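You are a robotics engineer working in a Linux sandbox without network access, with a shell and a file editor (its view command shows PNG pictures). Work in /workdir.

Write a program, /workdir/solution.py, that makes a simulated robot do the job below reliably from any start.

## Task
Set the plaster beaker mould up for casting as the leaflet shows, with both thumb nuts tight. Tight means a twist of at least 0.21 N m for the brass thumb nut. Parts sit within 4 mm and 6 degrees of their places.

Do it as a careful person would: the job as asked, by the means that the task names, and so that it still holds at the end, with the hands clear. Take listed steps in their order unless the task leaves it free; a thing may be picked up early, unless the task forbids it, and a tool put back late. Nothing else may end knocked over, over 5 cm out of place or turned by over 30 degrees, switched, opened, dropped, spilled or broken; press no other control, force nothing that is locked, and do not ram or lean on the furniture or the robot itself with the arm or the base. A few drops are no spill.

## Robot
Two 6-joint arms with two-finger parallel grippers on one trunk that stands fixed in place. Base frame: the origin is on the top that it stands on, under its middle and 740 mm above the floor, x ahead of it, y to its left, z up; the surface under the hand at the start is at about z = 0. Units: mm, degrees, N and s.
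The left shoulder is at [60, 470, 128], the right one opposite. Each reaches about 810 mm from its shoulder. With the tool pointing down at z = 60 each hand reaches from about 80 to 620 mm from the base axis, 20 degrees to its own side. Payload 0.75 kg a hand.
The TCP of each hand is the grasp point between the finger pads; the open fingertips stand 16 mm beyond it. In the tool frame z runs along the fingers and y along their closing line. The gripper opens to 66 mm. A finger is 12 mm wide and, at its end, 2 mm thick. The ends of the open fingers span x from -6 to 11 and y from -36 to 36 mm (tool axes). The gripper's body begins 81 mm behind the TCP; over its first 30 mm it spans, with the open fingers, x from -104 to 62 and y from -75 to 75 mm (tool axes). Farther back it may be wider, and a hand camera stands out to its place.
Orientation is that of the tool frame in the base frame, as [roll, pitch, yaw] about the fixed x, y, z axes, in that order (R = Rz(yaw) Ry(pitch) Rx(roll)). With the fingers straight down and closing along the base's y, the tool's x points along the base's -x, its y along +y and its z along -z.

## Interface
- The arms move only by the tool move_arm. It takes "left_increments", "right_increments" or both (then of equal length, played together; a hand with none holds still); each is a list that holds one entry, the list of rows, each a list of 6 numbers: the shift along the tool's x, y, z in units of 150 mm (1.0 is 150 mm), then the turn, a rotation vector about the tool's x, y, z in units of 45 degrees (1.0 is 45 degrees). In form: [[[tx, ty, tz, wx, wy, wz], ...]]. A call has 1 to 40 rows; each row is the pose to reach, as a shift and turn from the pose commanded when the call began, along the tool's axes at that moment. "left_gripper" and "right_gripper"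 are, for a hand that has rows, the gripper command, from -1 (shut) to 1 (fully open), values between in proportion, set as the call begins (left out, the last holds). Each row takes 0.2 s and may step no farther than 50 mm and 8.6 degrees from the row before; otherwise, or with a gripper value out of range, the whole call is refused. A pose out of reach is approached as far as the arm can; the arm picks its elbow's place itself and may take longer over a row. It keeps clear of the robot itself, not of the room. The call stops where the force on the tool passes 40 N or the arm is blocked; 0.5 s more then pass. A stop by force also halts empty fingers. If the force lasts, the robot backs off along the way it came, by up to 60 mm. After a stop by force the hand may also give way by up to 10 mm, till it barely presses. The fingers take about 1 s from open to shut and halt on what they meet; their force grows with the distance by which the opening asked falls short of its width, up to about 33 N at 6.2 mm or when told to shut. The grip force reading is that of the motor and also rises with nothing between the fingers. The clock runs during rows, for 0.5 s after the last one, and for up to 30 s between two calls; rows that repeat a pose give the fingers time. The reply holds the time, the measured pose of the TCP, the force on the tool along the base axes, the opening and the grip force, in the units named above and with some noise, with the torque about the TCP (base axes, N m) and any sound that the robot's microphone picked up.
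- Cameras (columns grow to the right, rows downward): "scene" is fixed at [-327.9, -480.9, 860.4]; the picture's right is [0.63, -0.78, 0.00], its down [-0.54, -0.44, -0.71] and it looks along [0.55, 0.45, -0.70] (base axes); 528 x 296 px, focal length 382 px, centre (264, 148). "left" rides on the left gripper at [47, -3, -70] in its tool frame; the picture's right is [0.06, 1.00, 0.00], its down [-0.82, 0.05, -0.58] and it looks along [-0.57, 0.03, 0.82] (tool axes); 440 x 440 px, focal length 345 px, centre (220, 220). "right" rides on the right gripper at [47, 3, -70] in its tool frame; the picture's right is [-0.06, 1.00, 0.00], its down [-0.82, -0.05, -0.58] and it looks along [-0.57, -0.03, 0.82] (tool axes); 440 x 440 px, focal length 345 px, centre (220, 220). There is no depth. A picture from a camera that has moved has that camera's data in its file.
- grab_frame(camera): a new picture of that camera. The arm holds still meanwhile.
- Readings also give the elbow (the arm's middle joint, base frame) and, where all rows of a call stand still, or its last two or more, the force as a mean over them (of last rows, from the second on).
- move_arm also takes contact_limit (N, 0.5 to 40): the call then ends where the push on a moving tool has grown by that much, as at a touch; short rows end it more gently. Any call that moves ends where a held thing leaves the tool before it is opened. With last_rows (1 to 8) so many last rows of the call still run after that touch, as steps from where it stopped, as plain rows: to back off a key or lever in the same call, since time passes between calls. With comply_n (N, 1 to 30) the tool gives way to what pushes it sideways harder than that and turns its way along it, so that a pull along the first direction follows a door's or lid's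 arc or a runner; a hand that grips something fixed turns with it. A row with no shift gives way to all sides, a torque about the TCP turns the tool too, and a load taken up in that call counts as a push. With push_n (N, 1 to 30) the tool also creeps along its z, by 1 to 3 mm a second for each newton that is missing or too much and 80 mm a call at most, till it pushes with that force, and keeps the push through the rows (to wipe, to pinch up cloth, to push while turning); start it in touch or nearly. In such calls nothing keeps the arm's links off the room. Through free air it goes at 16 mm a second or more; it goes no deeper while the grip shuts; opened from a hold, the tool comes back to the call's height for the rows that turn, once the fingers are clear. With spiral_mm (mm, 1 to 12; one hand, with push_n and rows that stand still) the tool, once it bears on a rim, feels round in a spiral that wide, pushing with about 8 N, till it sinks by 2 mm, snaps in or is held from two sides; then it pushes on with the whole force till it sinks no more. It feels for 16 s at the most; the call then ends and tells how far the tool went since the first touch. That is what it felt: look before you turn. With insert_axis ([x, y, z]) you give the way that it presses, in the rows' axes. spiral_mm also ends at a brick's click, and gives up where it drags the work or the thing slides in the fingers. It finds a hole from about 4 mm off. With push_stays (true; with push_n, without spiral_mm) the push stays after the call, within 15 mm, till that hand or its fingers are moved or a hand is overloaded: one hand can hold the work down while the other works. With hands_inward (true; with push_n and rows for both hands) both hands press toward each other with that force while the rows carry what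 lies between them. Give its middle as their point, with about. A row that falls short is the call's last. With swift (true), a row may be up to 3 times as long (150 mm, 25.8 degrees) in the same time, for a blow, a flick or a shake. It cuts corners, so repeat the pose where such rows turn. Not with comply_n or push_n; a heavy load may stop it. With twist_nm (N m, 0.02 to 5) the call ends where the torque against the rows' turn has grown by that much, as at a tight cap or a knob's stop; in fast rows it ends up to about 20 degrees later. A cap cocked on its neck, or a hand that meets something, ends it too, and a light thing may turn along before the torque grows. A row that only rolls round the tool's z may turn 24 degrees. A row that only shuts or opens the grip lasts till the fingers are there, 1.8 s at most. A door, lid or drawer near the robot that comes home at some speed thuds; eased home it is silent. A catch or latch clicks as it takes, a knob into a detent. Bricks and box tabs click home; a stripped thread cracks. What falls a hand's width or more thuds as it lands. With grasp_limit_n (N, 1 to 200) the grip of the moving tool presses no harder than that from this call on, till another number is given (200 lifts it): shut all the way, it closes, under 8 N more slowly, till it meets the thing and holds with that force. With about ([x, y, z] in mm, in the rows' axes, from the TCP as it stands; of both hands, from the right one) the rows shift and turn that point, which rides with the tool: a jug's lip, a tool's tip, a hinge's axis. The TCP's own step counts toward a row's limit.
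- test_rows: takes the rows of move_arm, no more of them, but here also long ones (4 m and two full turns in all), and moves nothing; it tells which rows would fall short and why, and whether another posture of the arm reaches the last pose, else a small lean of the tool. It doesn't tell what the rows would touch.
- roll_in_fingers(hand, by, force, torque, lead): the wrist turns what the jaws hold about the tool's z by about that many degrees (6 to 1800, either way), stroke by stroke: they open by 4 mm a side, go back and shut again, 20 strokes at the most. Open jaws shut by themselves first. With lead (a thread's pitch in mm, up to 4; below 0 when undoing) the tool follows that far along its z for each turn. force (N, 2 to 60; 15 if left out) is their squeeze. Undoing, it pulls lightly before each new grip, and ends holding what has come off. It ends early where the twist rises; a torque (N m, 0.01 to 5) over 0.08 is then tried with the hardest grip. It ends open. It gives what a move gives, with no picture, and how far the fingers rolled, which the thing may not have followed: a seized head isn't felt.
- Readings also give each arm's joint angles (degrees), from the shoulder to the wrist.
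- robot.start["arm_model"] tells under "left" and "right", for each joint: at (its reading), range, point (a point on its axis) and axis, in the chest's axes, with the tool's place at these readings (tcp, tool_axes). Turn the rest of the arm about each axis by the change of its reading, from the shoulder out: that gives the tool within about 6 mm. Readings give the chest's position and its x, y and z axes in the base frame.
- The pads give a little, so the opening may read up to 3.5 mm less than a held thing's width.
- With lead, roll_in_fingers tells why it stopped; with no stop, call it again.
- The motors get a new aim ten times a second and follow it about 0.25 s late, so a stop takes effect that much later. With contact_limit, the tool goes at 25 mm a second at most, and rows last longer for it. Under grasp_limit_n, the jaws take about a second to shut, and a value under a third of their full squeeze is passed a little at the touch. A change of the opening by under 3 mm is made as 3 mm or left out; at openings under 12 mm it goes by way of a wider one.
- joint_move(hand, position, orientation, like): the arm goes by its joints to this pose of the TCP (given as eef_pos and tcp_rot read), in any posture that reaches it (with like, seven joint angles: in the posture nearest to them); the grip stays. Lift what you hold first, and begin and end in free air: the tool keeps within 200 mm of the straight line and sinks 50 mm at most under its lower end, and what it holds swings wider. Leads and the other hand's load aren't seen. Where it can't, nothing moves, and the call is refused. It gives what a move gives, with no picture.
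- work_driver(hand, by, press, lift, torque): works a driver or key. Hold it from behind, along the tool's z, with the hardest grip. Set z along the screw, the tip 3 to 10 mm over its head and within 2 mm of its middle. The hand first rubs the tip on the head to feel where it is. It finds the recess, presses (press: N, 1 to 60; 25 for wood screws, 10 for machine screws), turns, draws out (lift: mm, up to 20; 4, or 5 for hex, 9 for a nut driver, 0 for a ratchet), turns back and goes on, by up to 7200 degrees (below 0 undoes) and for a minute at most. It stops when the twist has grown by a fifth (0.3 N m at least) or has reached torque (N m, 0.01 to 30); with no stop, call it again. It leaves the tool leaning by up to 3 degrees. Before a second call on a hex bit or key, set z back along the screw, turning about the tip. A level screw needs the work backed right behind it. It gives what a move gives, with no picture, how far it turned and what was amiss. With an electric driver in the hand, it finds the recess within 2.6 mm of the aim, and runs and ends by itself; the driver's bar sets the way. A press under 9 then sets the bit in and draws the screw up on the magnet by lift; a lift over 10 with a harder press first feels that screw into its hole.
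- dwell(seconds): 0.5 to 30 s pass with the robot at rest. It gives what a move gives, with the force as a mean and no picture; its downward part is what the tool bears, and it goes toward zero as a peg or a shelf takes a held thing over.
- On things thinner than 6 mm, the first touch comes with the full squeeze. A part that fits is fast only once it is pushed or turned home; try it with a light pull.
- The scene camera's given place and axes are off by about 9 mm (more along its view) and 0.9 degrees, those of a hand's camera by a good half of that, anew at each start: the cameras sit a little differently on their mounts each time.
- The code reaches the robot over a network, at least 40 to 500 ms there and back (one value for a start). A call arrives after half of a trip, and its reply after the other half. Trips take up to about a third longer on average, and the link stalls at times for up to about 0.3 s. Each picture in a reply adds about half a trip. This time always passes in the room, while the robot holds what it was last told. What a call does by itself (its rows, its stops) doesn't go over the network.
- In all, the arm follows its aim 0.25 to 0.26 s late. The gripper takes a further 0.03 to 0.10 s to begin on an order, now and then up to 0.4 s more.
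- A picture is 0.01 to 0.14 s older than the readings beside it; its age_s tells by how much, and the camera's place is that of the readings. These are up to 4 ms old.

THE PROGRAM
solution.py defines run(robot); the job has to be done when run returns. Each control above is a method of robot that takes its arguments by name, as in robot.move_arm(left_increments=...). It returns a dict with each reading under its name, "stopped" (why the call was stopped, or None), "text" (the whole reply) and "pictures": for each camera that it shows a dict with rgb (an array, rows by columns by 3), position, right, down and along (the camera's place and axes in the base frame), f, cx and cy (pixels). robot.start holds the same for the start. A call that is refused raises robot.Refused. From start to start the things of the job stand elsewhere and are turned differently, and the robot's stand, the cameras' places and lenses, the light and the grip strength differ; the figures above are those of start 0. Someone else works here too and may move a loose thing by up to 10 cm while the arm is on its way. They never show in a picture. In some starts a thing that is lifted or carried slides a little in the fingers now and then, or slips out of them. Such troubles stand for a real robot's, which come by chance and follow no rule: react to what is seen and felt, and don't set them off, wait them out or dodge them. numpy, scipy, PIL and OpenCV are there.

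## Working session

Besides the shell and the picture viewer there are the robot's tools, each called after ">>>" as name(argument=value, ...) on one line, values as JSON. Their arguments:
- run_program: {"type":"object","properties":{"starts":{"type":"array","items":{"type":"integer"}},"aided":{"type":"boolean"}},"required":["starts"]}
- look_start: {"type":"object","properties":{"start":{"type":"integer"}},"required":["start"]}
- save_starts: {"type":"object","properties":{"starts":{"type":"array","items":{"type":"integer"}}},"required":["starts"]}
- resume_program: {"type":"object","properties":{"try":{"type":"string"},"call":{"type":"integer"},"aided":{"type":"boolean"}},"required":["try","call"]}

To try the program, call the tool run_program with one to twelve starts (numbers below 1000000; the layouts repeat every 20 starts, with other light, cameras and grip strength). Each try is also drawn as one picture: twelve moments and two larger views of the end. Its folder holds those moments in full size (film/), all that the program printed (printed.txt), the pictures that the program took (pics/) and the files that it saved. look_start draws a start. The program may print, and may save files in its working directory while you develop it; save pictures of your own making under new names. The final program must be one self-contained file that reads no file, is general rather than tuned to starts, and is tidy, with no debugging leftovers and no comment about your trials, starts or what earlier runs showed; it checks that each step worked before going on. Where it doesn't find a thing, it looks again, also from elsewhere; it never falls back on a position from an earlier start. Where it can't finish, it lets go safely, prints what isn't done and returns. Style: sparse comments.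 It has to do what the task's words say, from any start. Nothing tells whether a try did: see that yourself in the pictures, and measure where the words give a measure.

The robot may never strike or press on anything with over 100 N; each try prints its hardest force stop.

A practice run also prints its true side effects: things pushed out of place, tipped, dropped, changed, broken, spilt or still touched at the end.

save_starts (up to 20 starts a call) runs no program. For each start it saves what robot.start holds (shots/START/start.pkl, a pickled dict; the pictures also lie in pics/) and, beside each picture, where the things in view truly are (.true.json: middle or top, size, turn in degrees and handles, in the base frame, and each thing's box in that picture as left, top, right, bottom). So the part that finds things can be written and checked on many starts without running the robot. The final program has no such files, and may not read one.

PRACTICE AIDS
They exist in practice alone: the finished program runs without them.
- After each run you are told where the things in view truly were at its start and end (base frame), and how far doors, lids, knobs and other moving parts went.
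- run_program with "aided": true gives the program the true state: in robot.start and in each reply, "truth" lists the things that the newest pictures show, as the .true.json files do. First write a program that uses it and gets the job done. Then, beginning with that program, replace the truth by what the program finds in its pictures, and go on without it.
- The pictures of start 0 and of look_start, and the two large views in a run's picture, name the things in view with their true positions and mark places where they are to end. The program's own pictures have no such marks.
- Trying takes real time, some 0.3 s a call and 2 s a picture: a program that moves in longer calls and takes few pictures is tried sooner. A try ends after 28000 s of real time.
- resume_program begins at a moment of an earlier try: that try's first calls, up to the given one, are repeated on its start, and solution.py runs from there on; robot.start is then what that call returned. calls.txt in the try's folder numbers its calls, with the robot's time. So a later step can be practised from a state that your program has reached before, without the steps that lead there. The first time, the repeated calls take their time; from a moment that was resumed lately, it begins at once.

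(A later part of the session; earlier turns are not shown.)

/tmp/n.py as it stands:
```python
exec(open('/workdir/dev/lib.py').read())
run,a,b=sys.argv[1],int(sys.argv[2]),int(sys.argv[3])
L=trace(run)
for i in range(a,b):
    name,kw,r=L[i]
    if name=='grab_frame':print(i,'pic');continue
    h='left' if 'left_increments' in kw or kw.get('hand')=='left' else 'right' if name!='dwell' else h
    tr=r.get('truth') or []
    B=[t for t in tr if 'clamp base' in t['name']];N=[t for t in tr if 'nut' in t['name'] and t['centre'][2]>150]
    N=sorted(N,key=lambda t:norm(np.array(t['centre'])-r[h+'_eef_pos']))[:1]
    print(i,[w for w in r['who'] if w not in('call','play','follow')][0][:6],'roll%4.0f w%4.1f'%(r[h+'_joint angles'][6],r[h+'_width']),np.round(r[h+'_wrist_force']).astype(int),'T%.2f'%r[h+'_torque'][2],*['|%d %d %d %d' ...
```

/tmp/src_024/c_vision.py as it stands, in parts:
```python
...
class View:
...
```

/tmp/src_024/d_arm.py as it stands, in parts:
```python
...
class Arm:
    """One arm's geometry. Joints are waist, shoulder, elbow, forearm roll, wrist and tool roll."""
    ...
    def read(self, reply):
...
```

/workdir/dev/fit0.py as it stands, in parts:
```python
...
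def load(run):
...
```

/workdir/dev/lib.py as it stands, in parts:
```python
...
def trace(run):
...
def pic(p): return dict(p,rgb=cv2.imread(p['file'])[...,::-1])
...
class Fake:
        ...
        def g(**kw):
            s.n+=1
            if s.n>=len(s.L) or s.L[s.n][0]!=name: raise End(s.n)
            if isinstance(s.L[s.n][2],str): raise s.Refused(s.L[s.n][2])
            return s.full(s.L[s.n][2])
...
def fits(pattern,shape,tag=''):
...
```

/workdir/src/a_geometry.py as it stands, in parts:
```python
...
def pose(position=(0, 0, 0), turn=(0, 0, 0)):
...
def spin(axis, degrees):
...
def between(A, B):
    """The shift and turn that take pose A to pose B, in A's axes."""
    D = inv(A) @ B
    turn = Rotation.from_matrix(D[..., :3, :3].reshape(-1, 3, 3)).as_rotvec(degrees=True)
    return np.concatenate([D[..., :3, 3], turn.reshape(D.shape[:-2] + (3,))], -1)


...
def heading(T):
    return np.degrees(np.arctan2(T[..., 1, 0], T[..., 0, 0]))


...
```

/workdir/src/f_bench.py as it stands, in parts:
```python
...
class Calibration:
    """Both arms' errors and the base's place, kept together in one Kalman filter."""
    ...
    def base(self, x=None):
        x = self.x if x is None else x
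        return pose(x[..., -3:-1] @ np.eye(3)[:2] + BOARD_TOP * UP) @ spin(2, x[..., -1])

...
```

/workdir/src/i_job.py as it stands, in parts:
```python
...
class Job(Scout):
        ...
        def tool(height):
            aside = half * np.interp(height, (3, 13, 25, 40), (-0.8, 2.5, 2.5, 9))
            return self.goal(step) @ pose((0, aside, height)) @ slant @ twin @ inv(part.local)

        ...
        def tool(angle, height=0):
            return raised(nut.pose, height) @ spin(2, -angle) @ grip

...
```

>>> run_program(starts=[1,4,5,8,9], aided=true)

```text
start 1: the program ran to its end; ended at 1551 s after 832 calls; force stops 0; side effects: none; picture: runs/025_start1/film.png
truly, at the start (base frame, mm): mould clamp base middle [281.0, 10.0, 101.0], turned -169.0 degrees; plaster foot block middle [401.0, 339.0, 29.0], turned 103.0 degrees; plaster mould half middle [302.0, 315.0, 50.0], turned -90.0 degrees; plaster mould half middle [119.0, 285.0, 38.0], turned -87.0 degrees; mould hoop middle [336.0, -332.0, 21.0], turned -102.0 degrees; plaster pouring collar middle [425.0, 200.0, 28.0], turned -90.0 degrees; wooden clamp bar middle [214.0, -297.0, 18.0], turned 73.0 degrees; slip funnel middle [467.0, -66.0, 39.0], turned 74.0 degrees; brass thumb nut middle [279.0, -134.0, 21.0], turned 135.0 degrees; brass thumb nut middle [319.0, -236.0, 21.0], turned -103.0 degrees; mould board middle [325.0, 25.0, 6.0], turned -90.0 degrees; wooden funnel ring middle [415.0, -150.0, 24.0], turned -90.0 degrees; mould leaflet middle [590.0, 295.0, 133.0], turned -90.0 degrees
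truly, at the end (base frame, mm): mould clamp base middle [282.0, 9.0, 101.0], turned -169.0 degrees; plaster mould half middle [279.0, 30.0, 91.0], turned 12.0 degrees; mould hoop middle [284.0, 9.0, 112.0], turned 12.0 degrees; plaster pouring collar middle [283.0, 9.0, 137.0], turned -122.0 degrees; wooden clamp bar middle [281.0, 8.0, 159.0], turned -169.0 degrees; slip funnel middle [280.0, 7.0, 172.0], turned 96.0 degrees; brass thumb nut middle [368.0, 26.0, 174.0], turned 44.0 degrees; brass thumb nut middle [195.0, -8.0, 174.0], turned -94.0 degrees; orange t-shirt middle [309.0, 571.0, 35.0], its own corners (two of the hem, then the upper outer ends) [[229.0, 576.0, 2.0], [306.0, 595.0, 2.0], [326.0, 471.0, 1.0], [249.0, 643.0, 3.0]], the middle of its top edge [402.0, 519.0, 2.0], 18% lying open; mould leaflet middle [590.0, 295.0, 133.0], turned -90.0 degrees
l l0  low 70 [1.2 1.2] 0.8; saw 75 0.83 [1.7 1.8]; DONE foot block 75
l l6  ! 80 the half isn't where it was; hunt0.82/3 found 94 [235. 297.  50.] 0;l l6  low 114 [5. 2.] 2.0; saw 119 0.90 [ 1.3 -0.7]; DONE rear half 119
l l0  low 143 [0.9 1.9] 1.3; saw 149 0.87 [1.6 0. ]; DONE front half 149
r l0  low 172 [ 4.1 31.9] 28.0; low 187 [ 4.3 32.2] 29.2; low 203 [ 3.9 30.6] 25.4; ! 206 the hoop doesn't go home; hunt0.97/3 found 235 [ 317. -323.   22.] 0;r l0  low 258 [ 2.3 25.7] 23.0; saw 263 0.98 [ 2.9 24.7]; saw 265 0.97 [ 1.8 24.7]; saw 280 0.94 [ 1.6 25.6]; saw 282 0.81 [ 1.9 26.5]; saw 302 0.96 [ 1.8 17.4]; saw 304 0.98 [ 1.7 18.4]; saw 322 0.84 [ 2.1 11.4]; saw 324 0.85 [ 1.6 12.3]; saw 340 0.87 [1.3 9.4]; saw 343 0.82 [ 1.3 10.1]; saw 359 0.77 [1.2 3.9]; saw 361 0.73 [0.9 4.7]; saw 374 0.87 [0.5 3.1]; DONE hoop 374
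l l0  low 397 [ 0.7 -0.1] -0.5; saw 403 0.83 [ 1.2 -0.5]; DONE collar 403
r l6  low 438 [2.1 0.9] -0.0; saw 443 0.97 [ 1.4 -0.3]; DONE bar 443
r l0  low 470 [0.4 0.3] 0.3; saw 475 0.94 [ 0.6 -0.1];tight right 0 2212.0 153.7 [39 39]
 saw 608 0.93 [ 0.3 -7. ]; DONE first nut 608
r l18  low 635 [0.6 1. ] 0.9; saw 640 0.89 [0.2 0.7];tight left 18 2174.0 154.9 [18 36 32]
 saw 798 0.92 [ 0.8 -6.6]; DONE second nut 798
r l11  low 827 [2.  1.2] 0.7; saw 832 0.93 [1.  0.1]; DONE funnel 832
The mould is set up.

start 4: the program ran to its end; ended at 1500 s after 784 calls; force stops 0; side effects: none; picture: runs/025_start4/film.png
truly, at the start (base frame, mm): mould clamp base middle [369.0, 43.0, 101.0], turned 2.0 degrees; plaster foot block middle [460.0, 365.0, 29.0], turned -90.0 degrees; plaster mould half middle [352.0, 365.0, 50.0], turned -90.0 degrees; plaster mould half middle [238.0, 321.0, 50.0], turned 136.0 degrees; mould hoop middle [507.0, -235.0, 21.0], turned 25.0 degrees; plaster pouring collar middle [368.0, 180.0, 28.0], turned -150.0 degrees; wooden clamp bar middle [192.0, -226.0, 16.0], turned 27.0 degrees; slip funnel middle [465.0, -100.0, 43.0], turned -90.0 degrees; brass thumb nut middle [365.0, -94.0, 21.0], turned 76.0 degrees; brass thumb nut middle [330.0, -227.0, 21.0], turned -10.0 degrees; mould board middle [375.0, 75.0, 6.0], turned -90.0 degrees; wooden funnel ring middle [465.0, -100.0, 24.0], turned -90.0 degrees; mould leaflet middle [640.0, 345.0, 133.0], turned -90.0 degrees
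truly, at the end (base frame, mm): mould clamp base middle [369.0, 40.0, 101.0], turned 3.0 degrees; plaster foot block middle [370.0, 39.0, 50.0], turned -177.0 degrees; plaster mould half middle [371.0, 16.0, 91.0], turned -179.0 degrees; plaster mould half middle [369.0, 60.0, 91.0], turned 1.0 degrees; mould hoop middle [370.0, 38.0, 112.0], turned -179.0 degrees; plaster pouring collar middle [370.0, 37.0, 137.0], turned -164.0 degrees; wooden clamp bar middle [368.0, 39.0, 159.0], turned -177.0 degrees; slip funnel middle [367.0, 39.0, 172.0], turned -58.0 degrees; brass thumb nut middle [281.0, 35.0, 174.0], turned -136.0 degrees; mould leaflet middle [640.0, 345.0, 133.0], turned -90.0 degrees
l l0  low 70 [0.7 1.1] 0.3; saw 75 0.86 [1.4 1.2]; DONE foot block 75
l l6  low 100 [1.2 0.4] -0.0; saw 105 0.90 [1.1 1.1]; DONE rear half 105
l l11  low 127 [3.9 0.7] 0.6; saw 133 0.93 [2.3 1. ]; saw 135 0.94 [2.1 0.6];l l11  low 157 [1.9 1.8] 1.6; saw 163 0.93 [1.6 0.9]; DONE front half 163
r l6  low 186 [ 2.  25.1] 20.8; saw 191 0.86 [ 3.1 14.8]; saw 193 0.64 [ 2.4 17.3]; saw 217 0.87 [2.6 7.3]; saw 219 0.66 [2.8 7.8]; saw 232 0.90 [3.3 7.7]; saw 234 0.92 [ 1.5 19.1]; saw 265 0.96 [ 1.3 11.5]; saw 267 0.90 [ 1.1 11.3]; saw 281 0.87 [0.7 4.3]; saw 284 0.81 [0.7 5.2]; saw 296 0.92 [0.7 3.3]; saw 299 0.76 [0.9 3.1]; DONE hoop 299
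l l0  low 321 [0.4 0.6] 0.5; saw 326 0.93 [0.6 0. ]; DONE collar 326
r l35  low 360 [2.1 4.9] 2.8; saw 365 0.92 [1.3 0.7]; DONE bar 365
r l36  low 392 [1.1 0.1] -0.0; saw 397 0.79 [0.6 0.4];tight left 30 2174.0 154.6 [12 33 38]
 saw 579 0.95 [ 1.4 -5.7]; DONE first nut 579
r l11  low 608 [0.4 0.1] 0.1; saw 613 0.85 [0.3 0.3];tight left 0 2233.0 153.6 [32  6 21 41 29]
 saw 750 0.91 [ 0.7 -7. ]; DONE second nut 750
r l24  low 779 [1.4 0.8] 0.5; saw 784 0.79 [ 1.1 -0.2]; DONE funnel 784
The mould is set up.

start 5: the program ran to its end; ended at 1502 s after 767 calls; force stops 0; side effects: none; picture: runs/025_start5/film.png
truly, at the start (base frame, mm): mould clamp base middle [315.0, 182.0, 101.0], turned 1.0 degrees; plaster foot block middle [472.0, 431.0, 29.0], turned -73.0 degrees; plaster mould half middle [352.0, 365.0, 50.0], turned -90.0 degrees; plaster mould half middle [242.0, 436.0, 50.0], turned 102.0 degrees; mould hoop middle [497.0, -287.0, 19.0], turned 36.0 degrees; plaster pouring collar middle [386.0, 51.0, 28.0], turned 2.0 degrees; wooden clamp bar middle [201.0, -184.0, 15.0], turned -77.0 degrees; slip funnel middle [465.0, -100.0, 43.0], turned -90.0 degrees; brass thumb nut middle [340.0, -51.0, 21.0], turned -61.0 degrees; brass thumb nut middle [351.0, -291.0, 21.0], turned 130.0 degrees; wooden funnel ring middle [465.0, -100.0, 24.0], turned -90.0 degrees; mould board middle [375.0, 75.0, 6.0], turned -90.0 degrees; mould leaflet middle [640.0, 345.0, 133.0], turned -90.0 degrees
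truly, at the end (base frame, mm): mould clamp base middle [317.0, 181.0, 101.0], turned 1.0 degrees; plaster foot block middle [318.0, 182.0, 50.0], turned 1.0 degrees; plaster mould half middle [318.0, 203.0, 91.0], turned 1.0 degrees; plaster mould half middle [318.0, 159.0, 91.0], turned -179.0 degrees; mould hoop middle [318.0, 181.0, 113.0], turned 0.0 degrees; plaster pouring collar middle [318.0, 180.0, 137.0], turned 3.0 degrees; wooden clamp bar middle [316.0, 181.0, 159.0], turned 1.0 degrees; slip funnel middle [316.0, 179.0, 172.0], turned -74.0 degrees; brass thumb nut middle [229.0, 180.0, 174.0], turned -69.0 degrees; brass thumb nut middle [405.0, 183.0, 174.0], turned 151.0 degrees; orange t-shirt middle [359.0, 621.0, 35.0], its own corners (two of the hem, then the upper outer ends) [[279.0, 626.0, 2.0], [356.0, 645.0, 2.0], [376.0, 521.0, 1.0], [299.0, 693.0, 3.0]], the middle of its top edge [452.0, 569.0, 2.0], 18% lying open; mould leaflet middle [640.0, 345.0, 133.0], turned -90.0 degrees
l l0  low 71 [3.1 7.4] 4.1; low 86 [0.9 0.6] 0.2; saw 91 0.77 [1.3 2. ]; DONE foot block 91
l l6  low 116 [1.1 1. ] 0.7; saw 121 0.79 [1.7 0.2]; DONE rear half 121
l l0  low 147 [1.4 0.6] 0.4; saw 153 0.76 [2.  2.3]; saw 155 0.76 [0.5 0.1]; DONE front half 155
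r l0 relay0l l0  low 199 [ 2.2 23. ] 19.3; saw 204 0.93 [ 0.8 21.7]; saw 207 0.87 [ 0.8 22.4]; saw 221 0.94 [ 2.3 25.5]; saw 224 0.90 [ 2.6 25.7]; saw 244 0.92 [ 1.7 14.1]; saw 246 0.84 [ 2.  14.3]; saw 262 0.88 [1.  7.9]; saw 265 0.77 [1.1 8.5]; saw 278 0.72 [1.2 3.1]; DONE hoop 278
l l0  low 302 [1.1 0.1] -0.2; saw 307 0.81 [ 1.5 -0.1]; DONE collar 307
l l18  low 336 [1.6 8.5] 8.0; low 359 [0.9 0.4] 0.1; saw 364 0.92 [1.1 1.2]; DONE bar 364
r l0 relay0l l0  low 413 [ 0.3 -0.1] -0.2; saw 418 0.87 [ 0.8 -1. ];tight left 0 2174.0 152.6 [16 35 35]
 saw 551 0.82 [ 1.5 -7.5]; DONE first nut 551
l l6  low 576 [0.4 0.5] 0.4; saw 581 0.73 [0.4 0.5];tight left 0 2167.0 153.5 [30 42]
 saw 713 0.86 [ 0.4 -7.3]; DONE second nut 713
r l0 relay0l l0  low 762 [2.  0.3] 0.0; saw 767 0.93 [ 2.1 -0.3]; DONE funnel 767
The mould is set up.

start 8: the program ran to its end; ended at 2586 s after 1301 calls; force stops 0; side effects: none; picture: runs/025_start8/film.png
truly, at the start (base frame, mm): mould clamp base middle [321.0, 50.0, 101.0], turned -112.0 degrees; plaster foot block middle [467.0, 331.0, 29.0], turned 88.0 degrees; plaster mould half middle [358.0, 283.0, 50.0], turned 99.0 degrees; plaster mould half middle [225.0, 286.0, 50.0], turned 84.0 degrees; mould hoop middle [495.0, -313.0, 21.0], turned 127.0 degrees; plaster pouring collar middle [475.0, 150.0, 28.0], turned -90.0 degrees; wooden clamp bar middle [304.0, -260.0, 18.0], turned -35.0 degrees; slip funnel middle [498.0, -51.0, 39.0], turned 76.0 degrees; brass thumb nut middle [502.0, 66.0, 21.0], turned -118.0 degrees; brass thumb nut middle [392.0, -405.0, 13.0], turned 57.0 degrees; mould board middle [375.0, -25.0, 6.0], turned -90.0 degrees; wooden funnel ring middle [465.0, -200.0, 24.0],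 turned -90.0 degrees; mould leaflet middle [641.0, 237.0, 133.0], turned -90.0 degrees
truly, at the end (base frame, mm): mould clamp base middle [319.0, 56.0, 101.0], turned -114.0 degrees; plaster foot block middle [320.0, 55.0, 50.0], turned 66.0 degrees; plaster mould half middle [300.0, 63.0, 91.0], turned 65.0 degrees; plaster mould half middle [340.0, 46.0, 91.0], turned -115.0 degrees; mould hoop middle [320.0, 54.0, 112.0], turned 65.0 degrees; plaster pouring collar middle [321.0, 54.0, 137.0], turned -120.0 degrees; wooden clamp bar middle [319.0, 55.0, 159.0], turned -114.0 degrees; slip funnel middle [498.0, -51.0, 39.0], turned 76.0 degrees; brass thumb nut middle [283.0, -24.0, 174.0], turned -154.0 degrees; orange t-shirt middle [359.0, 521.0, 35.0], its own corners (two of the hem, then the upper outer ends) [[279.0, 526.0, 2.0], [356.0, 545.0, 2.0], [376.0, 421.0, 1.0], [299.0, 593.0, 3.0]], the middle of its top edge [452.0, 469.0, 2.0], 18% lying open; wooden funnel ring middle [465.0, -200.0, 24.0], turned -90.0 degrees
l l0  low 69 [3.  7.6] 3.7; low 86 [1.  0.5] 0.1; saw 91 0.78 [1.3 3.8]; saw 93 0.78 [ 1.3 -0.3]; DONE foot block 93
l l6  low 118 [1.4 1.4] 1.2; saw 123 0.94 [1.7 0.2]; DONE rear half 123
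l l0  low 149 [ 1.1 -0.1] -0.4; saw 155 0.86 [1.4 0.8]; DONE front half 155
r l11  low 179 [ 4.  30.8] 27.0; low 193 [ 3.5 29. ] 27.5; low 210 [ 1.8 23.9] 20.6; saw 215 0.97 [ 0.8 22.6]; saw 217 0.88 [ 1.2 23. ]; saw 237 0.97 [ 2.6 24.5]; saw 239 0.91 [ 2.6 25.6]; saw 257 0.95 [ 1.9 16. ]; saw 259 0.87 [ 2.2 16.4]; saw 287 0.86 [1.4 9.4]; saw 289 0.89 [ 1.2 10.2]; saw 303 0.72 [0.8 3.8]; saw 305 0.68 [0.5 3.9]; saw 319 0.81 [0.7 2.8]; DONE hoop 319
l l0  low 342 [ 0.8 -0.1] -0.4; saw 347 0.84 [ 0.9 -0.8]; DONE collar 347
r l11  low 384 [1.3 1.4] 1.1; saw 389 0.93 [1.5 2.4]; DONE bar 389
l l11  low 417 [0.6 0. ] -0.2; saw 422 0.86 [ 0.3 -0.4]; ! 554 the nut doesn't come tight; hunt0.89/3 found 571 [286. -26. 175.] 0; ! 585 the nut doesn't come tight; hunt0.93/3 found 602 [282. -20. 176.] 0; ! 612 the nut doesn't come tight; hunt0.32/1 hunt0.84/3 found 654 [ 391. -404.   16.] 54;r l11  low 684 [ 1.3 10.9] 10.5; low 703 [ 1.2 11.2] 10.7; low 723 [ 1.2 11.2] 10.7; ! 726 the nut doesn't go home; hunt0.89/3 found 753 [ 384. -237.   23.] 0;r l0  low 781 [ 1.  11.7] 11.2; low 801 [ 0.8 11.3] 10.9; low 819 [ 1.2 11.7] 11.3; ! 822 the nut doesn't go home; hunt0.90/3 found 848 [ 384. -237.   23.] 0;r l0  low 875 [ 2.2 11.3] 11.0; low 895 [ 1.7 11.8] 11.4; low 915 [ 1.8 11.2] 11.0; ! 918 the nut doesn't go home; hunt0.91/3 found 944 [ 384. -237.   23.] 0;r l0  low 973 [ 0.6 11.7] 11.4; low 991 [ 0.6 11.5] 11.3; low 1007 [ 0.6 10.4] 10.4; ! 1010 the nut doesn't go home; hunt0.90/3 found 1035 [ 385. -234.   23.] 0;r l0  low 1063 [ 1.1 11.4] 11.0; low 1083 [ 1.2 11.3] 10.8; low 1104 [ 1.2 11.3] 10.7; ! 1107 the nut doesn't go home; hunt0.89/3 found 1134 [ 384. -236.   22.] 0;r l0  low 1162 [ 1.2 11.3] 10.9; low 1177 [ 0.7 10.5] 10.4; low 1196 [ 1.9 11.6] 11.0; ! 1199 the nut doesn't go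 home; hunt0.89/3 found 1225 [ 385. -237.   22.] 0;r l0  low 1255 [ 0.6 11.3] 11.2; low 1270 [ 1.  10.8] 10.8; low 1289 [ 0.8 11.5] 11.0; ! 1292 the nut doesn't go home;Stopped: the first nut can't be brought home.
Not done: first nut, second nut, funnel.

start 9: the program ran to its end; ended at 2219 s after 1148 calls; force stops 0; side effects: none; picture: runs/025_start9/film.png
truly, at the start (base frame, mm): mould clamp base middle [375.0, 75.0, 101.0], turned -90.0 degrees; plaster foot block middle [460.0, 365.0, 29.0], turned -90.0 degrees; plaster mould half middle [352.0, 365.0, 50.0], turned -90.0 degrees; plaster mould half middle [254.0, 317.0, 50.0], turned 78.0 degrees; mould hoop middle [519.0, -240.0, 21.0], turned 20.0 degrees; plaster pouring collar middle [514.0, -17.0, 28.0], turned 79.0 degrees; wooden clamp bar middle [230.0, -181.0, 18.0], turned -117.0 degrees; slip funnel middle [465.0, -100.0, 43.0], turned -90.0 degrees; brass thumb nut middle [517.0, 65.0, 21.0], turned -156.0 degrees; brass thumb nut middle [341.0, -288.0, 21.0], turned -101.0 degrees; wooden funnel ring middle [465.0, -100.0, 24.0], turned -90.0 degrees; mould board middle [375.0, 75.0, 6.0], turned -90.0 degrees; mould leaflet middle [640.0, 345.0, 133.0], turned -90.0 degrees
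truly, at the end (base frame, mm): mould clamp base middle [413.0, 84.0, 101.0], turned -107.0 degrees; plaster foot block middle [413.0, 83.0, 50.0], turned -107.0 degrees; plaster mould half middle [435.0, 77.0, 91.0], turned -106.0 degrees; plaster mould half middle [393.0, 89.0, 91.0], turned 74.0 degrees; mould hoop middle [414.0, 83.0, 111.0], turned 74.0 degrees; plaster pouring collar middle [414.0, 82.0, 137.0], turned 66.0 degrees; wooden clamp bar middle [413.0, 84.0, 159.0], turned 73.0 degrees; slip funnel middle [465.0, -100.0, 43.0], turned -90.0 degrees; brass thumb nut middle [387.0, 0.0, 174.0], turned 100.0 degrees; brass thumb nut middle [439.0, 169.0, 174.0], turned 30.0 degrees; orange t-shirt middle [359.0, 621.0, 35.0], its own corners (two of the hem, then the upper outer ends) [[279.0, 626.0, 2.0], [356.0, 645.0, 2.0], [376.0, 521.0, 1.0], [299.0, 693.0, 3.0]], the middle of its top edge [452.0, 569.0, 2.0], 18% lying open; mould leaflet middle [640.0, 345.0, 133.0], turned -90.0 degrees
l l0  low 74 [4.8 8.6] 4.2; low 90 [ 4.3 10.2] 5.1; low 105 [0.5 1.1] 0.6; saw 110 0.90 [1.2 1.7]; DONE foot block 110
l l6  low 136 [1.8 2.6] 2.5; saw 141 0.95 [1.7 0.3]; DONE rear half 141
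l l0  low 166 [0.7 0.7] 0.5; saw 172 0.96 [ 0.5 -0.5]; DONE front half 172
r l18  low 194 [ 4.6 28.2] 24.8; low 208 [ 1.9 26.7] 23.9; saw 214 0.90 [ 3.1 25.5]; saw 216 0.83 [ 1.6 26.1]; saw 235 0.97 [ 3.8 25.5]; saw 238 0.88 [ 3.5 26.6]; saw 261 0.82 [ 1.  15.1]; saw 263 0.87 [ 2.1 21.2]; saw 287 0.97 [ 2.  13.5]; saw 290 0.88 [ 2.3 15.1]; saw 312 0.94 [ 1.3 10.5]; saw 314 0.84 [1.  9.7]; saw 326 0.98 [1.  4.9]; saw 329 0.86 [1.1 4.6]; saw 349 0.79 [0.5 2. ]; DONE hoop 349
l l24  low 372 [2.  1.1] 0.7; saw 378 0.97 [1.3 0.3]; DONE collar 378
r l24  low 412 [2.6 0.5] -0.0; saw 417 0.94 [ 1.6 -0. ]; DONE bar 417
l l18  low 445 [0.3 1.6] 1.4; saw 450 0.90 [0.3 1.8];tight right 18 2264.0 154.2 [12 34 47]
 saw 639 0.92 [ 0.5 -6.7]; DONE first nut 639
r l0 relay0l l0  low 686 [0.4 1.2] 1.1; saw 691 0.91 [1.  0.6]; ! 822 the nut doesn't come tight; hunt0.82/1 ! 862 the nut is not in sight; hunt0.95/3 found 902 [379. 167. 175.] 0; ! 912 the nut doesn't come tight; hunt0.94/3 found 929 [388. 169. 174.] 0; ! 939 the nut doesn't come tight; hunt0.93/3 found 979 [398. 171. 175.] 0; ! 989 the nut doesn't come tight; hunt0.97/3 found 1005 [408. 172. 175.] 0; ! 1019 the nut doesn't come tight; hunt0.91/1 hunt0.95/3 found 1075 [414. 172. 175.] 0; ! 1083  in row 5 (left hand): the held thing left the too; hunt0.94/3 found 1102 [426. 173. 175.] 0; ! 1112 the nut doesn't come tight; hunt0.64/1 ! 1148 the nut is not in sight;Stopped: the second nut can't be brought home.
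Not done: second nut, funnel.
```

```bash
cd /workdir; sed -i "s/^for i in range(a,b):/h='left'\nfor i in range(a,b):/" /tmp/n.py; python3 /tmp/n.py 025_start8 545 554;python3 /tmp/n.py 025_start8 576 585; python3 /tmp/n.py 025_start9 812 822; python3 /tmp/n.py 025_start9 906 912; python3 /tmp/n.py 025_start4 738 748
```

```text
545 grip roll  70 w44.1 [-1 -1 -2] T0.01 |321 49 101 -112 |288 -33 174 -118 
546 turn roll -95 w44.1 [2 4 2] T-0.02 |321 49 101 -112 |288 -33 174 -118 
547 turn roll-110 w44.1 [-1 -2 -3] T0.01 |321 49 101 -112 |288 -33 174 -118 
548 grip roll-110 w27.0 [-1 -3  0] T0.00 |321 49 101 -112 |288 -33 174 -118 
549 grip roll-110 w27.0 [-2 -4  0] T0.03 |321 49 101 -112 |288 -33 174 -118 
550 turn roll -65 w27.7 [-1 -9 -1] T0.05 |321 49 101 -112 |288 -33 174 -142 
551 turn roll -20 w23.9 [ -9 -20   2] T0.23 |320 52 101 -113 |287 -29 174 -153 
552 relax roll -20 w22.0 [ -6 -10   0] T-0.08 |320 52 101 -113 |287 -29 174 -153 
553 grip roll -20 w43.7 [-2 -4 -2] T-0.05 |320 52 101 -113 |287 -29 174 -152 
576 grip roll -94 w28.9 [ 3  6 -1] T0.01 |320 52 101 -113 |287 -29 174 -152 
577 grip roll -94 w28.9 [2 5 1] T-0.02 |320 52 101 -113 |287 -29 174 -152 
578 turn roll -49 w28.1 [-2 -6  3] T0.15 |320 52 101 -113 |287 -29 174 -153 
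579 turn roll -43 w27.0 [ -4 -12   8] T0.27 |320 52 101 -113 |287 -29 174 -153 
580 turn roll -36 w26.6 [ -4 -15   6] T0.44 |321 52 101 -113 |287 -29 174 -153 
581 turn roll -29 w25.8 [-11 -27   0] T0.28 |320 55 101 -113 |285 -26 174 -154 
582 turn roll -22 w25.1 [-11 -27   3] T0.37 |319 57 101 -114 |283 -23 174 -155 
583 relax roll -21 w24.7 [-3 -3  2] T-0.10 |319 57 101 -114 |283 -23 174 -155 
584 grip roll -21 w43.7 [2 3 1] T-0.04 |319 57 101 -114 |283 -23 174 -155 
812 relax roll -42 w26.9 [-4  5 -3] T-0.02 |376 73 101 -90 |377 161 174 69 
813 grip roll -42 w44.1 [-3  3 -2] T-0.01 |376 73 101 -90 |377 161 174 69 
814 turn roll 124 w44.1 [ 1 -2  2] T0.01 |376 73 101 -90 |377 161 174 69 
815 turn roll 138 w44.1 [-1  2 -2] T-0.04 |376 73 101 -90 |377 161 174 69 
816 grip roll 139 w26.9 [0 0 0] T0.01 |376 73 101 -90 |377 161 174 69 
817 grip roll 139 w26.9 [-1  2  0] T0.03 |376 73 101 -90 |377 161 174 69 
818 turn roll  94 w26.5 [-5  0  0] T0.13 |376 73 101 -90 |377 161 174 52 
819 turn roll  49 w20.3 [-7  5  8] T0.22 |381 75 101 -92 |384 163 174 49 
820 relax roll  49 w17.9 [-13  14  -2] T0.00 |381 75 101 -92 |384 163 174 49 
821 grip roll  49 w43.7 [-2  2 -2] T0.03 |381 75 101 -92 |385 163 174 49 
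906 grip roll 135 w28.9 [ 4 -4  0] T0.02 |381 75 101 -92 |385 163 174 49 
907 grip roll 135 w28.9 [ 4 -4  0] T-0.02 |381 75 101 -92 |385 163 174 49 
908 turn roll  91 w27.3 [-5  1  0] T0.05 |381 75 101 -92 |385 163 174 49 
909 turn roll  45 w20.3 [-10  10   1] T0.13 |386 77 101 -95 |393 164 174 46 
910 relax roll  45 w19.5 [-6  5  0] T0.05 |386 77 101 -95 |393 164 174 46 
911 grip roll  46 w44.5 [-2  3 -2] T-0.01 |386 77 101 -95 |393 164 174 46 
738 grip roll  66 w27.0 [ 2 -5  4] T0.01 |369 43 101 2 |281 39 174 -110 
739 grip roll  66 w27.0 [ 3 -5  4] T0.02 |369 43 101 2 |281 39 174 -110 
740 turn roll  22 w28.6 [-4  7  0] T0.37 |369 43 101 2 |281 39 174 -136 
741 turn roll  14 w28.2 [-1  1  0] T0.11 |369 42 101 2 |281 39 174 -137 
742 turn roll   7 w27.0 [-14  24   0] T0.26 |369 41 101 3 |281 37 174 -136 
743 turn roll   0 w26.6 [-12  15   5] T0.46 |369 40 101 3 |281 36 174 -136 
744 turn roll  -7 w25.9 [-6  5  0] T0.34 |369 40 101 3 |281 35 174 -136 
745 relax roll  -7 w25.9 [-1  0  4] T0.17 |369 40 101 3 |281 35 174 -136 
746 grip roll  -7 w44.0 [ 2 -6  2] T0.00 |369 40 101 3 |281 35 174 -136 
747 swing roll  -7 w44.0 [-4  8 -3] T0.00 |369 40 101 3 |281 35 174 -136 
```

```bash
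cd /workdir; cat > dev/rel.py <<'EOF'
# usage: rel.py RUN a b SHAPE [truthname]: held part relative to the base per call
exec(open('/workdir/dev/lib.py').read())
run=sys.argv[1];a,b=int(sys.argv[2]),int(sys.argv[3]);L=trace(run);F=[f for f in pickle.load(open(f'/workdir/runs/{run}/fits.pkl','rb')) if f['shape']]
arms={h:Arm(h,L[0][2]) for h in('left','right')};C=Calibration(list(arms.values()));h='left'
def fmt(T):
    if abs(heading(T))>90:T=T@spin(2,180)
    return ' '.join('%5.1f'%x for x in between(pose(),T))
for n in range(a,b+1):
    name,kw,r=L[n];h=kw.get('hand') or kw.get('camera') or ('left' if 'left_increments' in kw else 'right' if 'right_increments' in kw else h);A=arms[h]
    if name=='grab_frame':
        fs=[f for f in F if f['n']==n and f['shape']==sys.argv[4]]
        if fs:
            f=fs[-1];C.x[:]=f['cal'];loc=inv(A.tool(View(A,pic(r['pictures'][h])).joints))@f['pose'];C.x[:]=[f for f in F if f['n']<=n][-1]['cal']
            print(n,'pic %.2f'%f['q'],fmt(inv(C.base())@f['pose']),*['|'+fmt(inv(C.base())@g['pose']@pose((0,0,75))) for g in F if g['n']==n and g['shape']=='HALF'!=sys.argv[4]],*[(t['centre'],t['yaw'],t['tilt']) for t in r.get('truth') or [] if any(s in t['name'] for s in sys.argv[5:])])
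        continue
    A.read(r);print(n,[w for w in r['who'] if w not in('call','play','follow','w')][0][:6].ljust(8),fmt(inv(C.base())@A.tool()@loc),'F',A.force.round().astype(int))
EOF
python3 dev/rel.py 025_start1 161 186 HOOP hoop half; python3 dev/rel.py 025_start8 167 192 HOOP hoop half; python3 - <<'EOF'
exec(open('/workdir/dev/lib.py').read())
for run,a,b,h in(('025_start4',400,565,'left'),('025_start9',455,625,'right'),('025_start8',425,545,'right')):
    L=trace(run);t=[L[i][2][h+'_torque'][2] for i in range(a,b) if 'turn' in L[i][2]['who'] and L[i][2][h+'_width']<35];print(np.percentile(t,[10,50,90,100]),[L[a+9][2][k+'_grasp_force'] for k in('left','right')])
EOF
```

```text
161 pic 0.76  -3.7   2.3 143.0   4.3   1.2   0.3 |  0.4   0.5 116.0   0.0   0.0   0.6 | -0.1  -0.5 116.7   0.0  -0.0   1.1 ([286.0, -13.0, 92.0], -168.0, 0) ([276.0, 32.0, 92.0], 13.0, 0) ([284.0, 9.0, 163.0], 12.0, 2)
162 slide     -0.7   0.4 131.5   3.9   0.0   0.9 F [0 1 2]
163 lower     -0.4   0.6 128.2   4.0   0.0   0.9 F [2 2 3]
164 lower     -0.1  -0.1 125.9   3.9   0.0   0.8 F [2 1 2]
165 lower      0.2   0.2 122.8   4.0   0.0   0.8 F [0 2 2]
166 lower     -0.3  -0.0 121.2   3.9   0.0   0.8 F [0 2 3]
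167 wiggle    -0.6  -1.1 116.9   3.9   0.5   0.7 F [ 0 -1  6]
168 wiggle    -0.7  -2.0 117.1   3.4   0.6   0.7 F [ 3  2 12]
169 wiggle    -0.8  -2.2 117.2   3.1   1.1   0.6 F [ 0  0 14]
170 wiggle    -1.5  -3.4 117.4   2.5   1.5   0.8 F [ 2  4 18]
171 pic 0.75  -1.7  -2.9 118.0   2.8   1.7   0.8 ([286.0, -12.0, 91.0], -168.0, 0) ([277.0, 32.0, 91.0], 12.0, 0) ([281.0, 14.0, 138.0], 12.0, 0)
172 relax     -1.5  -3.3 118.1   2.7   1.7   0.9 F [-2 -3  0]
173 wiggle    -1.9  -3.0 123.3   2.8   1.8   1.0 F [-1 -4 -3]
174 slide     -0.3   0.6 132.5   4.0   0.2   0.8 F [-3 -7 -2]
175 pic 0.75  -1.2   1.2 133.0   4.4   0.8   0.7 |  0.4   0.5 116.0   0.0   0.0   0.6 | -0.1  -0.5 116.7   0.0  -0.0   1.1 ([286.0, -12.0, 91.0], -168.0, 0) ([277.0, 32.0, 91.0], 12.0, 0) ([281.0, 10.0, 152.0], 12.0, 2)
176 slide     -0.1  -0.1 131.3   3.8   0.2   0.7 F [0 1 3]
177 lower     -0.2   0.3 128.3   3.8   0.2   0.7 F [0 2 3]
178 lower     -0.2   0.7 125.0   3.9   0.1   0.8 F [1 2 2]
179 lower      0.4  -0.1 122.8   3.9   0.1   0.8 F [1 2 2]
180 lower      0.1  -0.5 122.1   3.8   0.2   0.7 F [1 1 2]
181 lower     -0.1  -0.9 119.5   3.7   0.2   0.6 F [2 3 9]
182 wiggle    -0.9  -1.5 118.4   3.4   0.5   0.5 F [ 3  4 14]
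183 wiggle    -1.0  -2.1 118.6   3.1   0.9   0.6 F [ 3  4 18]
184 wiggle    -1.2  -3.1 118.7   2.4   1.2   0.5 F [ 4  6 20]
185 wiggle    -1.2  -3.7 118.6   2.1   1.7   0.9 F [-2 -4 13]
186 pic 0.77  -2.0  -3.3 119.2   2.0   1.5   0.8 ([286.0, -12.0, 91.0], -168.0, 0) ([277.0, 32.0, 91.0], 12.0, 0) ([280.0, 14.0, 138.0], 12.0, 0)
167 pic 0.83   2.3   0.3 153.2  -4.1   0.9   0.0 |  1.5   1.4 116.7   0.0  -0.0   0.0 |  1.5   1.5 116.5  -0.0  -0.0  -0.1 ([301.0, 56.0, 91.0], 68.0, 0) ([342.0, 40.0, 91.0], -111.0, 0) ([322.0, 49.0, 172.0], 68.0, 4)
168 slide      2.2   1.6 127.4  -3.9  -0.1  -0.4 F [ 7 15  3]
169 lower      1.7   1.6 125.5  -3.9  -0.0  -0.4 F [ 7 15  4]
170 lower      1.7   1.6 122.4  -3.9  -0.0  -0.5 F [ 6 14  3]
171 lower      1.9   1.7 122.3  -3.9   0.2  -0.4 F [ 6 15  4]
172 lower      1.9   1.6 121.5  -3.9   0.4  -0.5 F [ 6 15  5]
173 wiggle     1.0   4.9 119.8  -3.8   0.7  -0.0 F [ 6 13  5]
174 wiggle     0.8   4.2 117.6  -3.9   0.7  -0.3 F [3 4 4]
175 wiggle     1.3   3.9 116.9  -3.9   1.2  -0.2 F [ 5 12  9]
176 wiggle     1.0   3.7 116.9  -3.8   1.8  -0.4 F [1 1 0]
177 lower      1.1   3.5 116.8  -3.8   1.9  -0.4 F [ 7 12 11]
178 pic 0.84   1.1   3.6 117.0  -4.0   0.7  -0.5 ([301.0, 58.0, 91.0], 67.0, 0) ([343.0, 40.0, 91.0], -112.0, 0) ([325.0, 48.0, 136.0], 68.0, 3)
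179 relax      1.2   3.5 116.9  -4.0   0.7  -0.6 F [-1 -4  2]
180 wiggle     2.2   3.0 126.9  -4.0   0.6  -0.0 F [ -5 -10  -4]
181 slide      2.9   0.9 132.5  -4.1  -0.1   0.1 F [ -5 -13  -5]
182 pic 0.84   3.6   1.4 132.9  -3.7  -1.6   0.3 |  1.5   1.4 116.7   0.0  -0.0   0.0 |  1.5   1.5 116.5  -0.0  -0.0  -0.1 ([301.0, 57.0, 91.0], 67.0, 0) ([343.0, 40.0, 91.0], -112.0, 0) ([322.0, 48.0, 151.0], 69.0, 3)
183 slide      1.4   1.0 127.6  -4.2  -0.5  -0.3 F [ 6 14  4]
184 lower      1.5   1.3 125.1  -4.2  -0.5  -0.3 F [ 5 14  3]
185 lower      1.8   1.7 122.5  -4.2  -0.5  -0.4 F [ 7 14  2]
186 lower      1.4   1.7 122.2  -4.2  -0.3  -0.4 F [ 6 13  4]
187 lower      1.7   1.8 121.3  -4.2  -0.0  -0.5 F [ 6 14  4]
188 wiggle     2.3   2.9 117.5  -4.1   0.2  -0.5 F [ 4 11  2]
189 wiggle     2.6   2.9 117.2  -4.1   0.5  -0.5 F [2 5 0]
190 wiggle     2.6   2.9 116.5  -4.1   1.1  -0.5 F [ 5 10  7]
191 wiggle     2.2   3.0 116.4  -4.1   1.6  -0.4 F [4 9 9]
192 pic 0.80   2.2   3.9 117.5  -1.8  -0.0  -0.4 ([301.0, 57.0, 91.0], 68.0, 0) ([344.0, 39.0, 91.0], -112.0, 0) ([324.0, 48.0, 135.0], 68.0, 4)
[0.03 0.07 0.12 0.13] [24.9, 0.1]
[0.03 0.06 0.1  0.12] [0.1, 25.8]
[0.02 0.05 0.08 0.1 ] [0.0, 23.6]
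```

```bash
cd /workdir; python3 dev/show.py '025_start*' 150 260 -s HOOP -t seat -z 0.6 -c 6 -q
```

```text
Traceback (most recent call last):
  File "/workdir/dev/show.py", line 23, in <module>
    if not A.l: mont(I[:24],A.c)
                ~~~~^^^^^^^^^^^^
  File "<string>", line 18, in mont
ZeroDivisionError: integer modulo by zero
```

View /workdir/v/a.png

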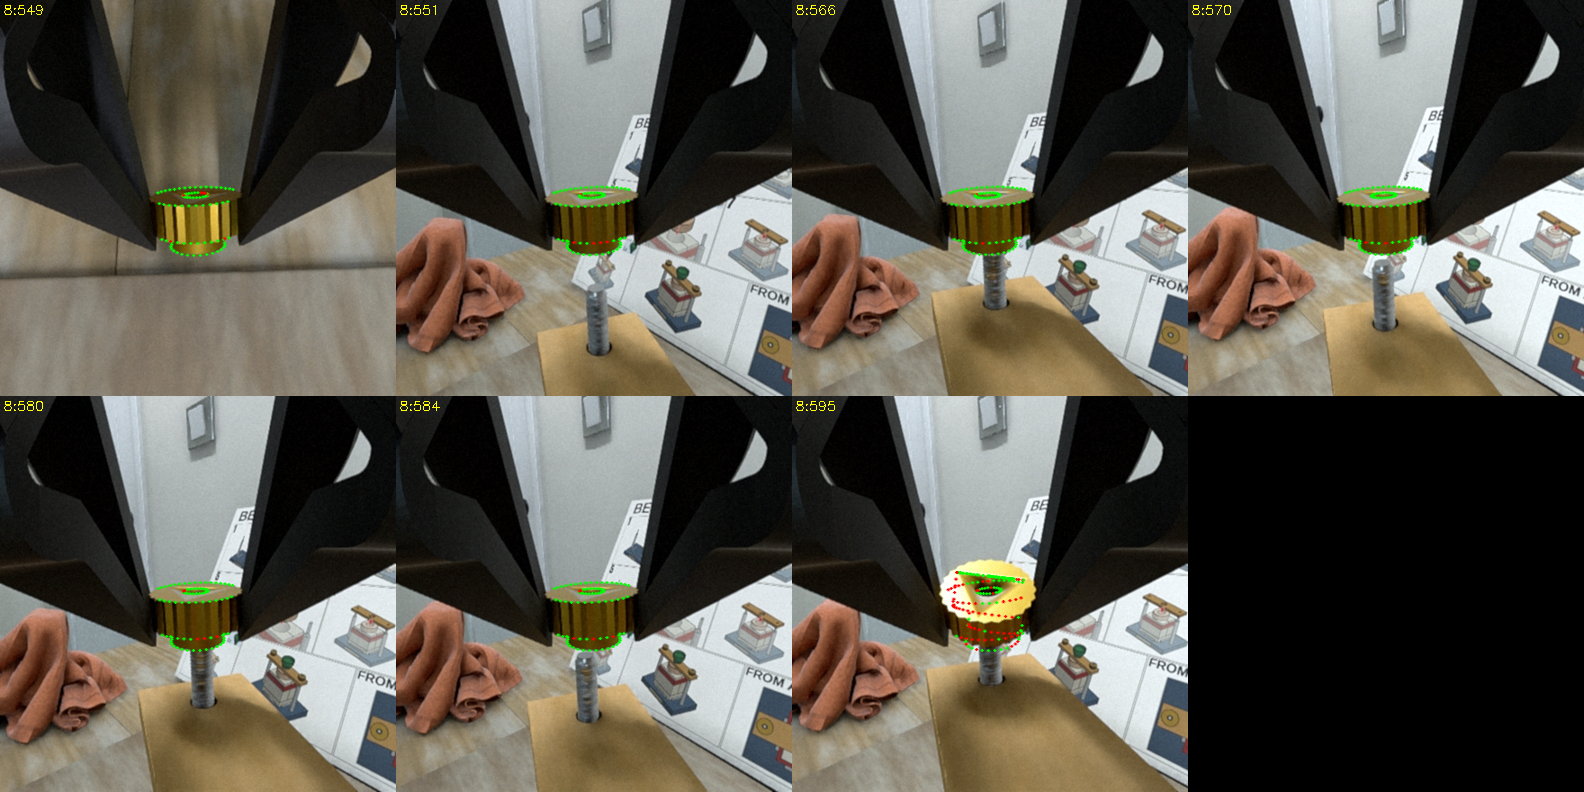

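```bash
cd /workdir; python3 dev/show.py '025_start[1458]' 160 199 -s HOOP -t see_held -z 0.7 -c 5 -q && echo ok
```

```text
ok
```

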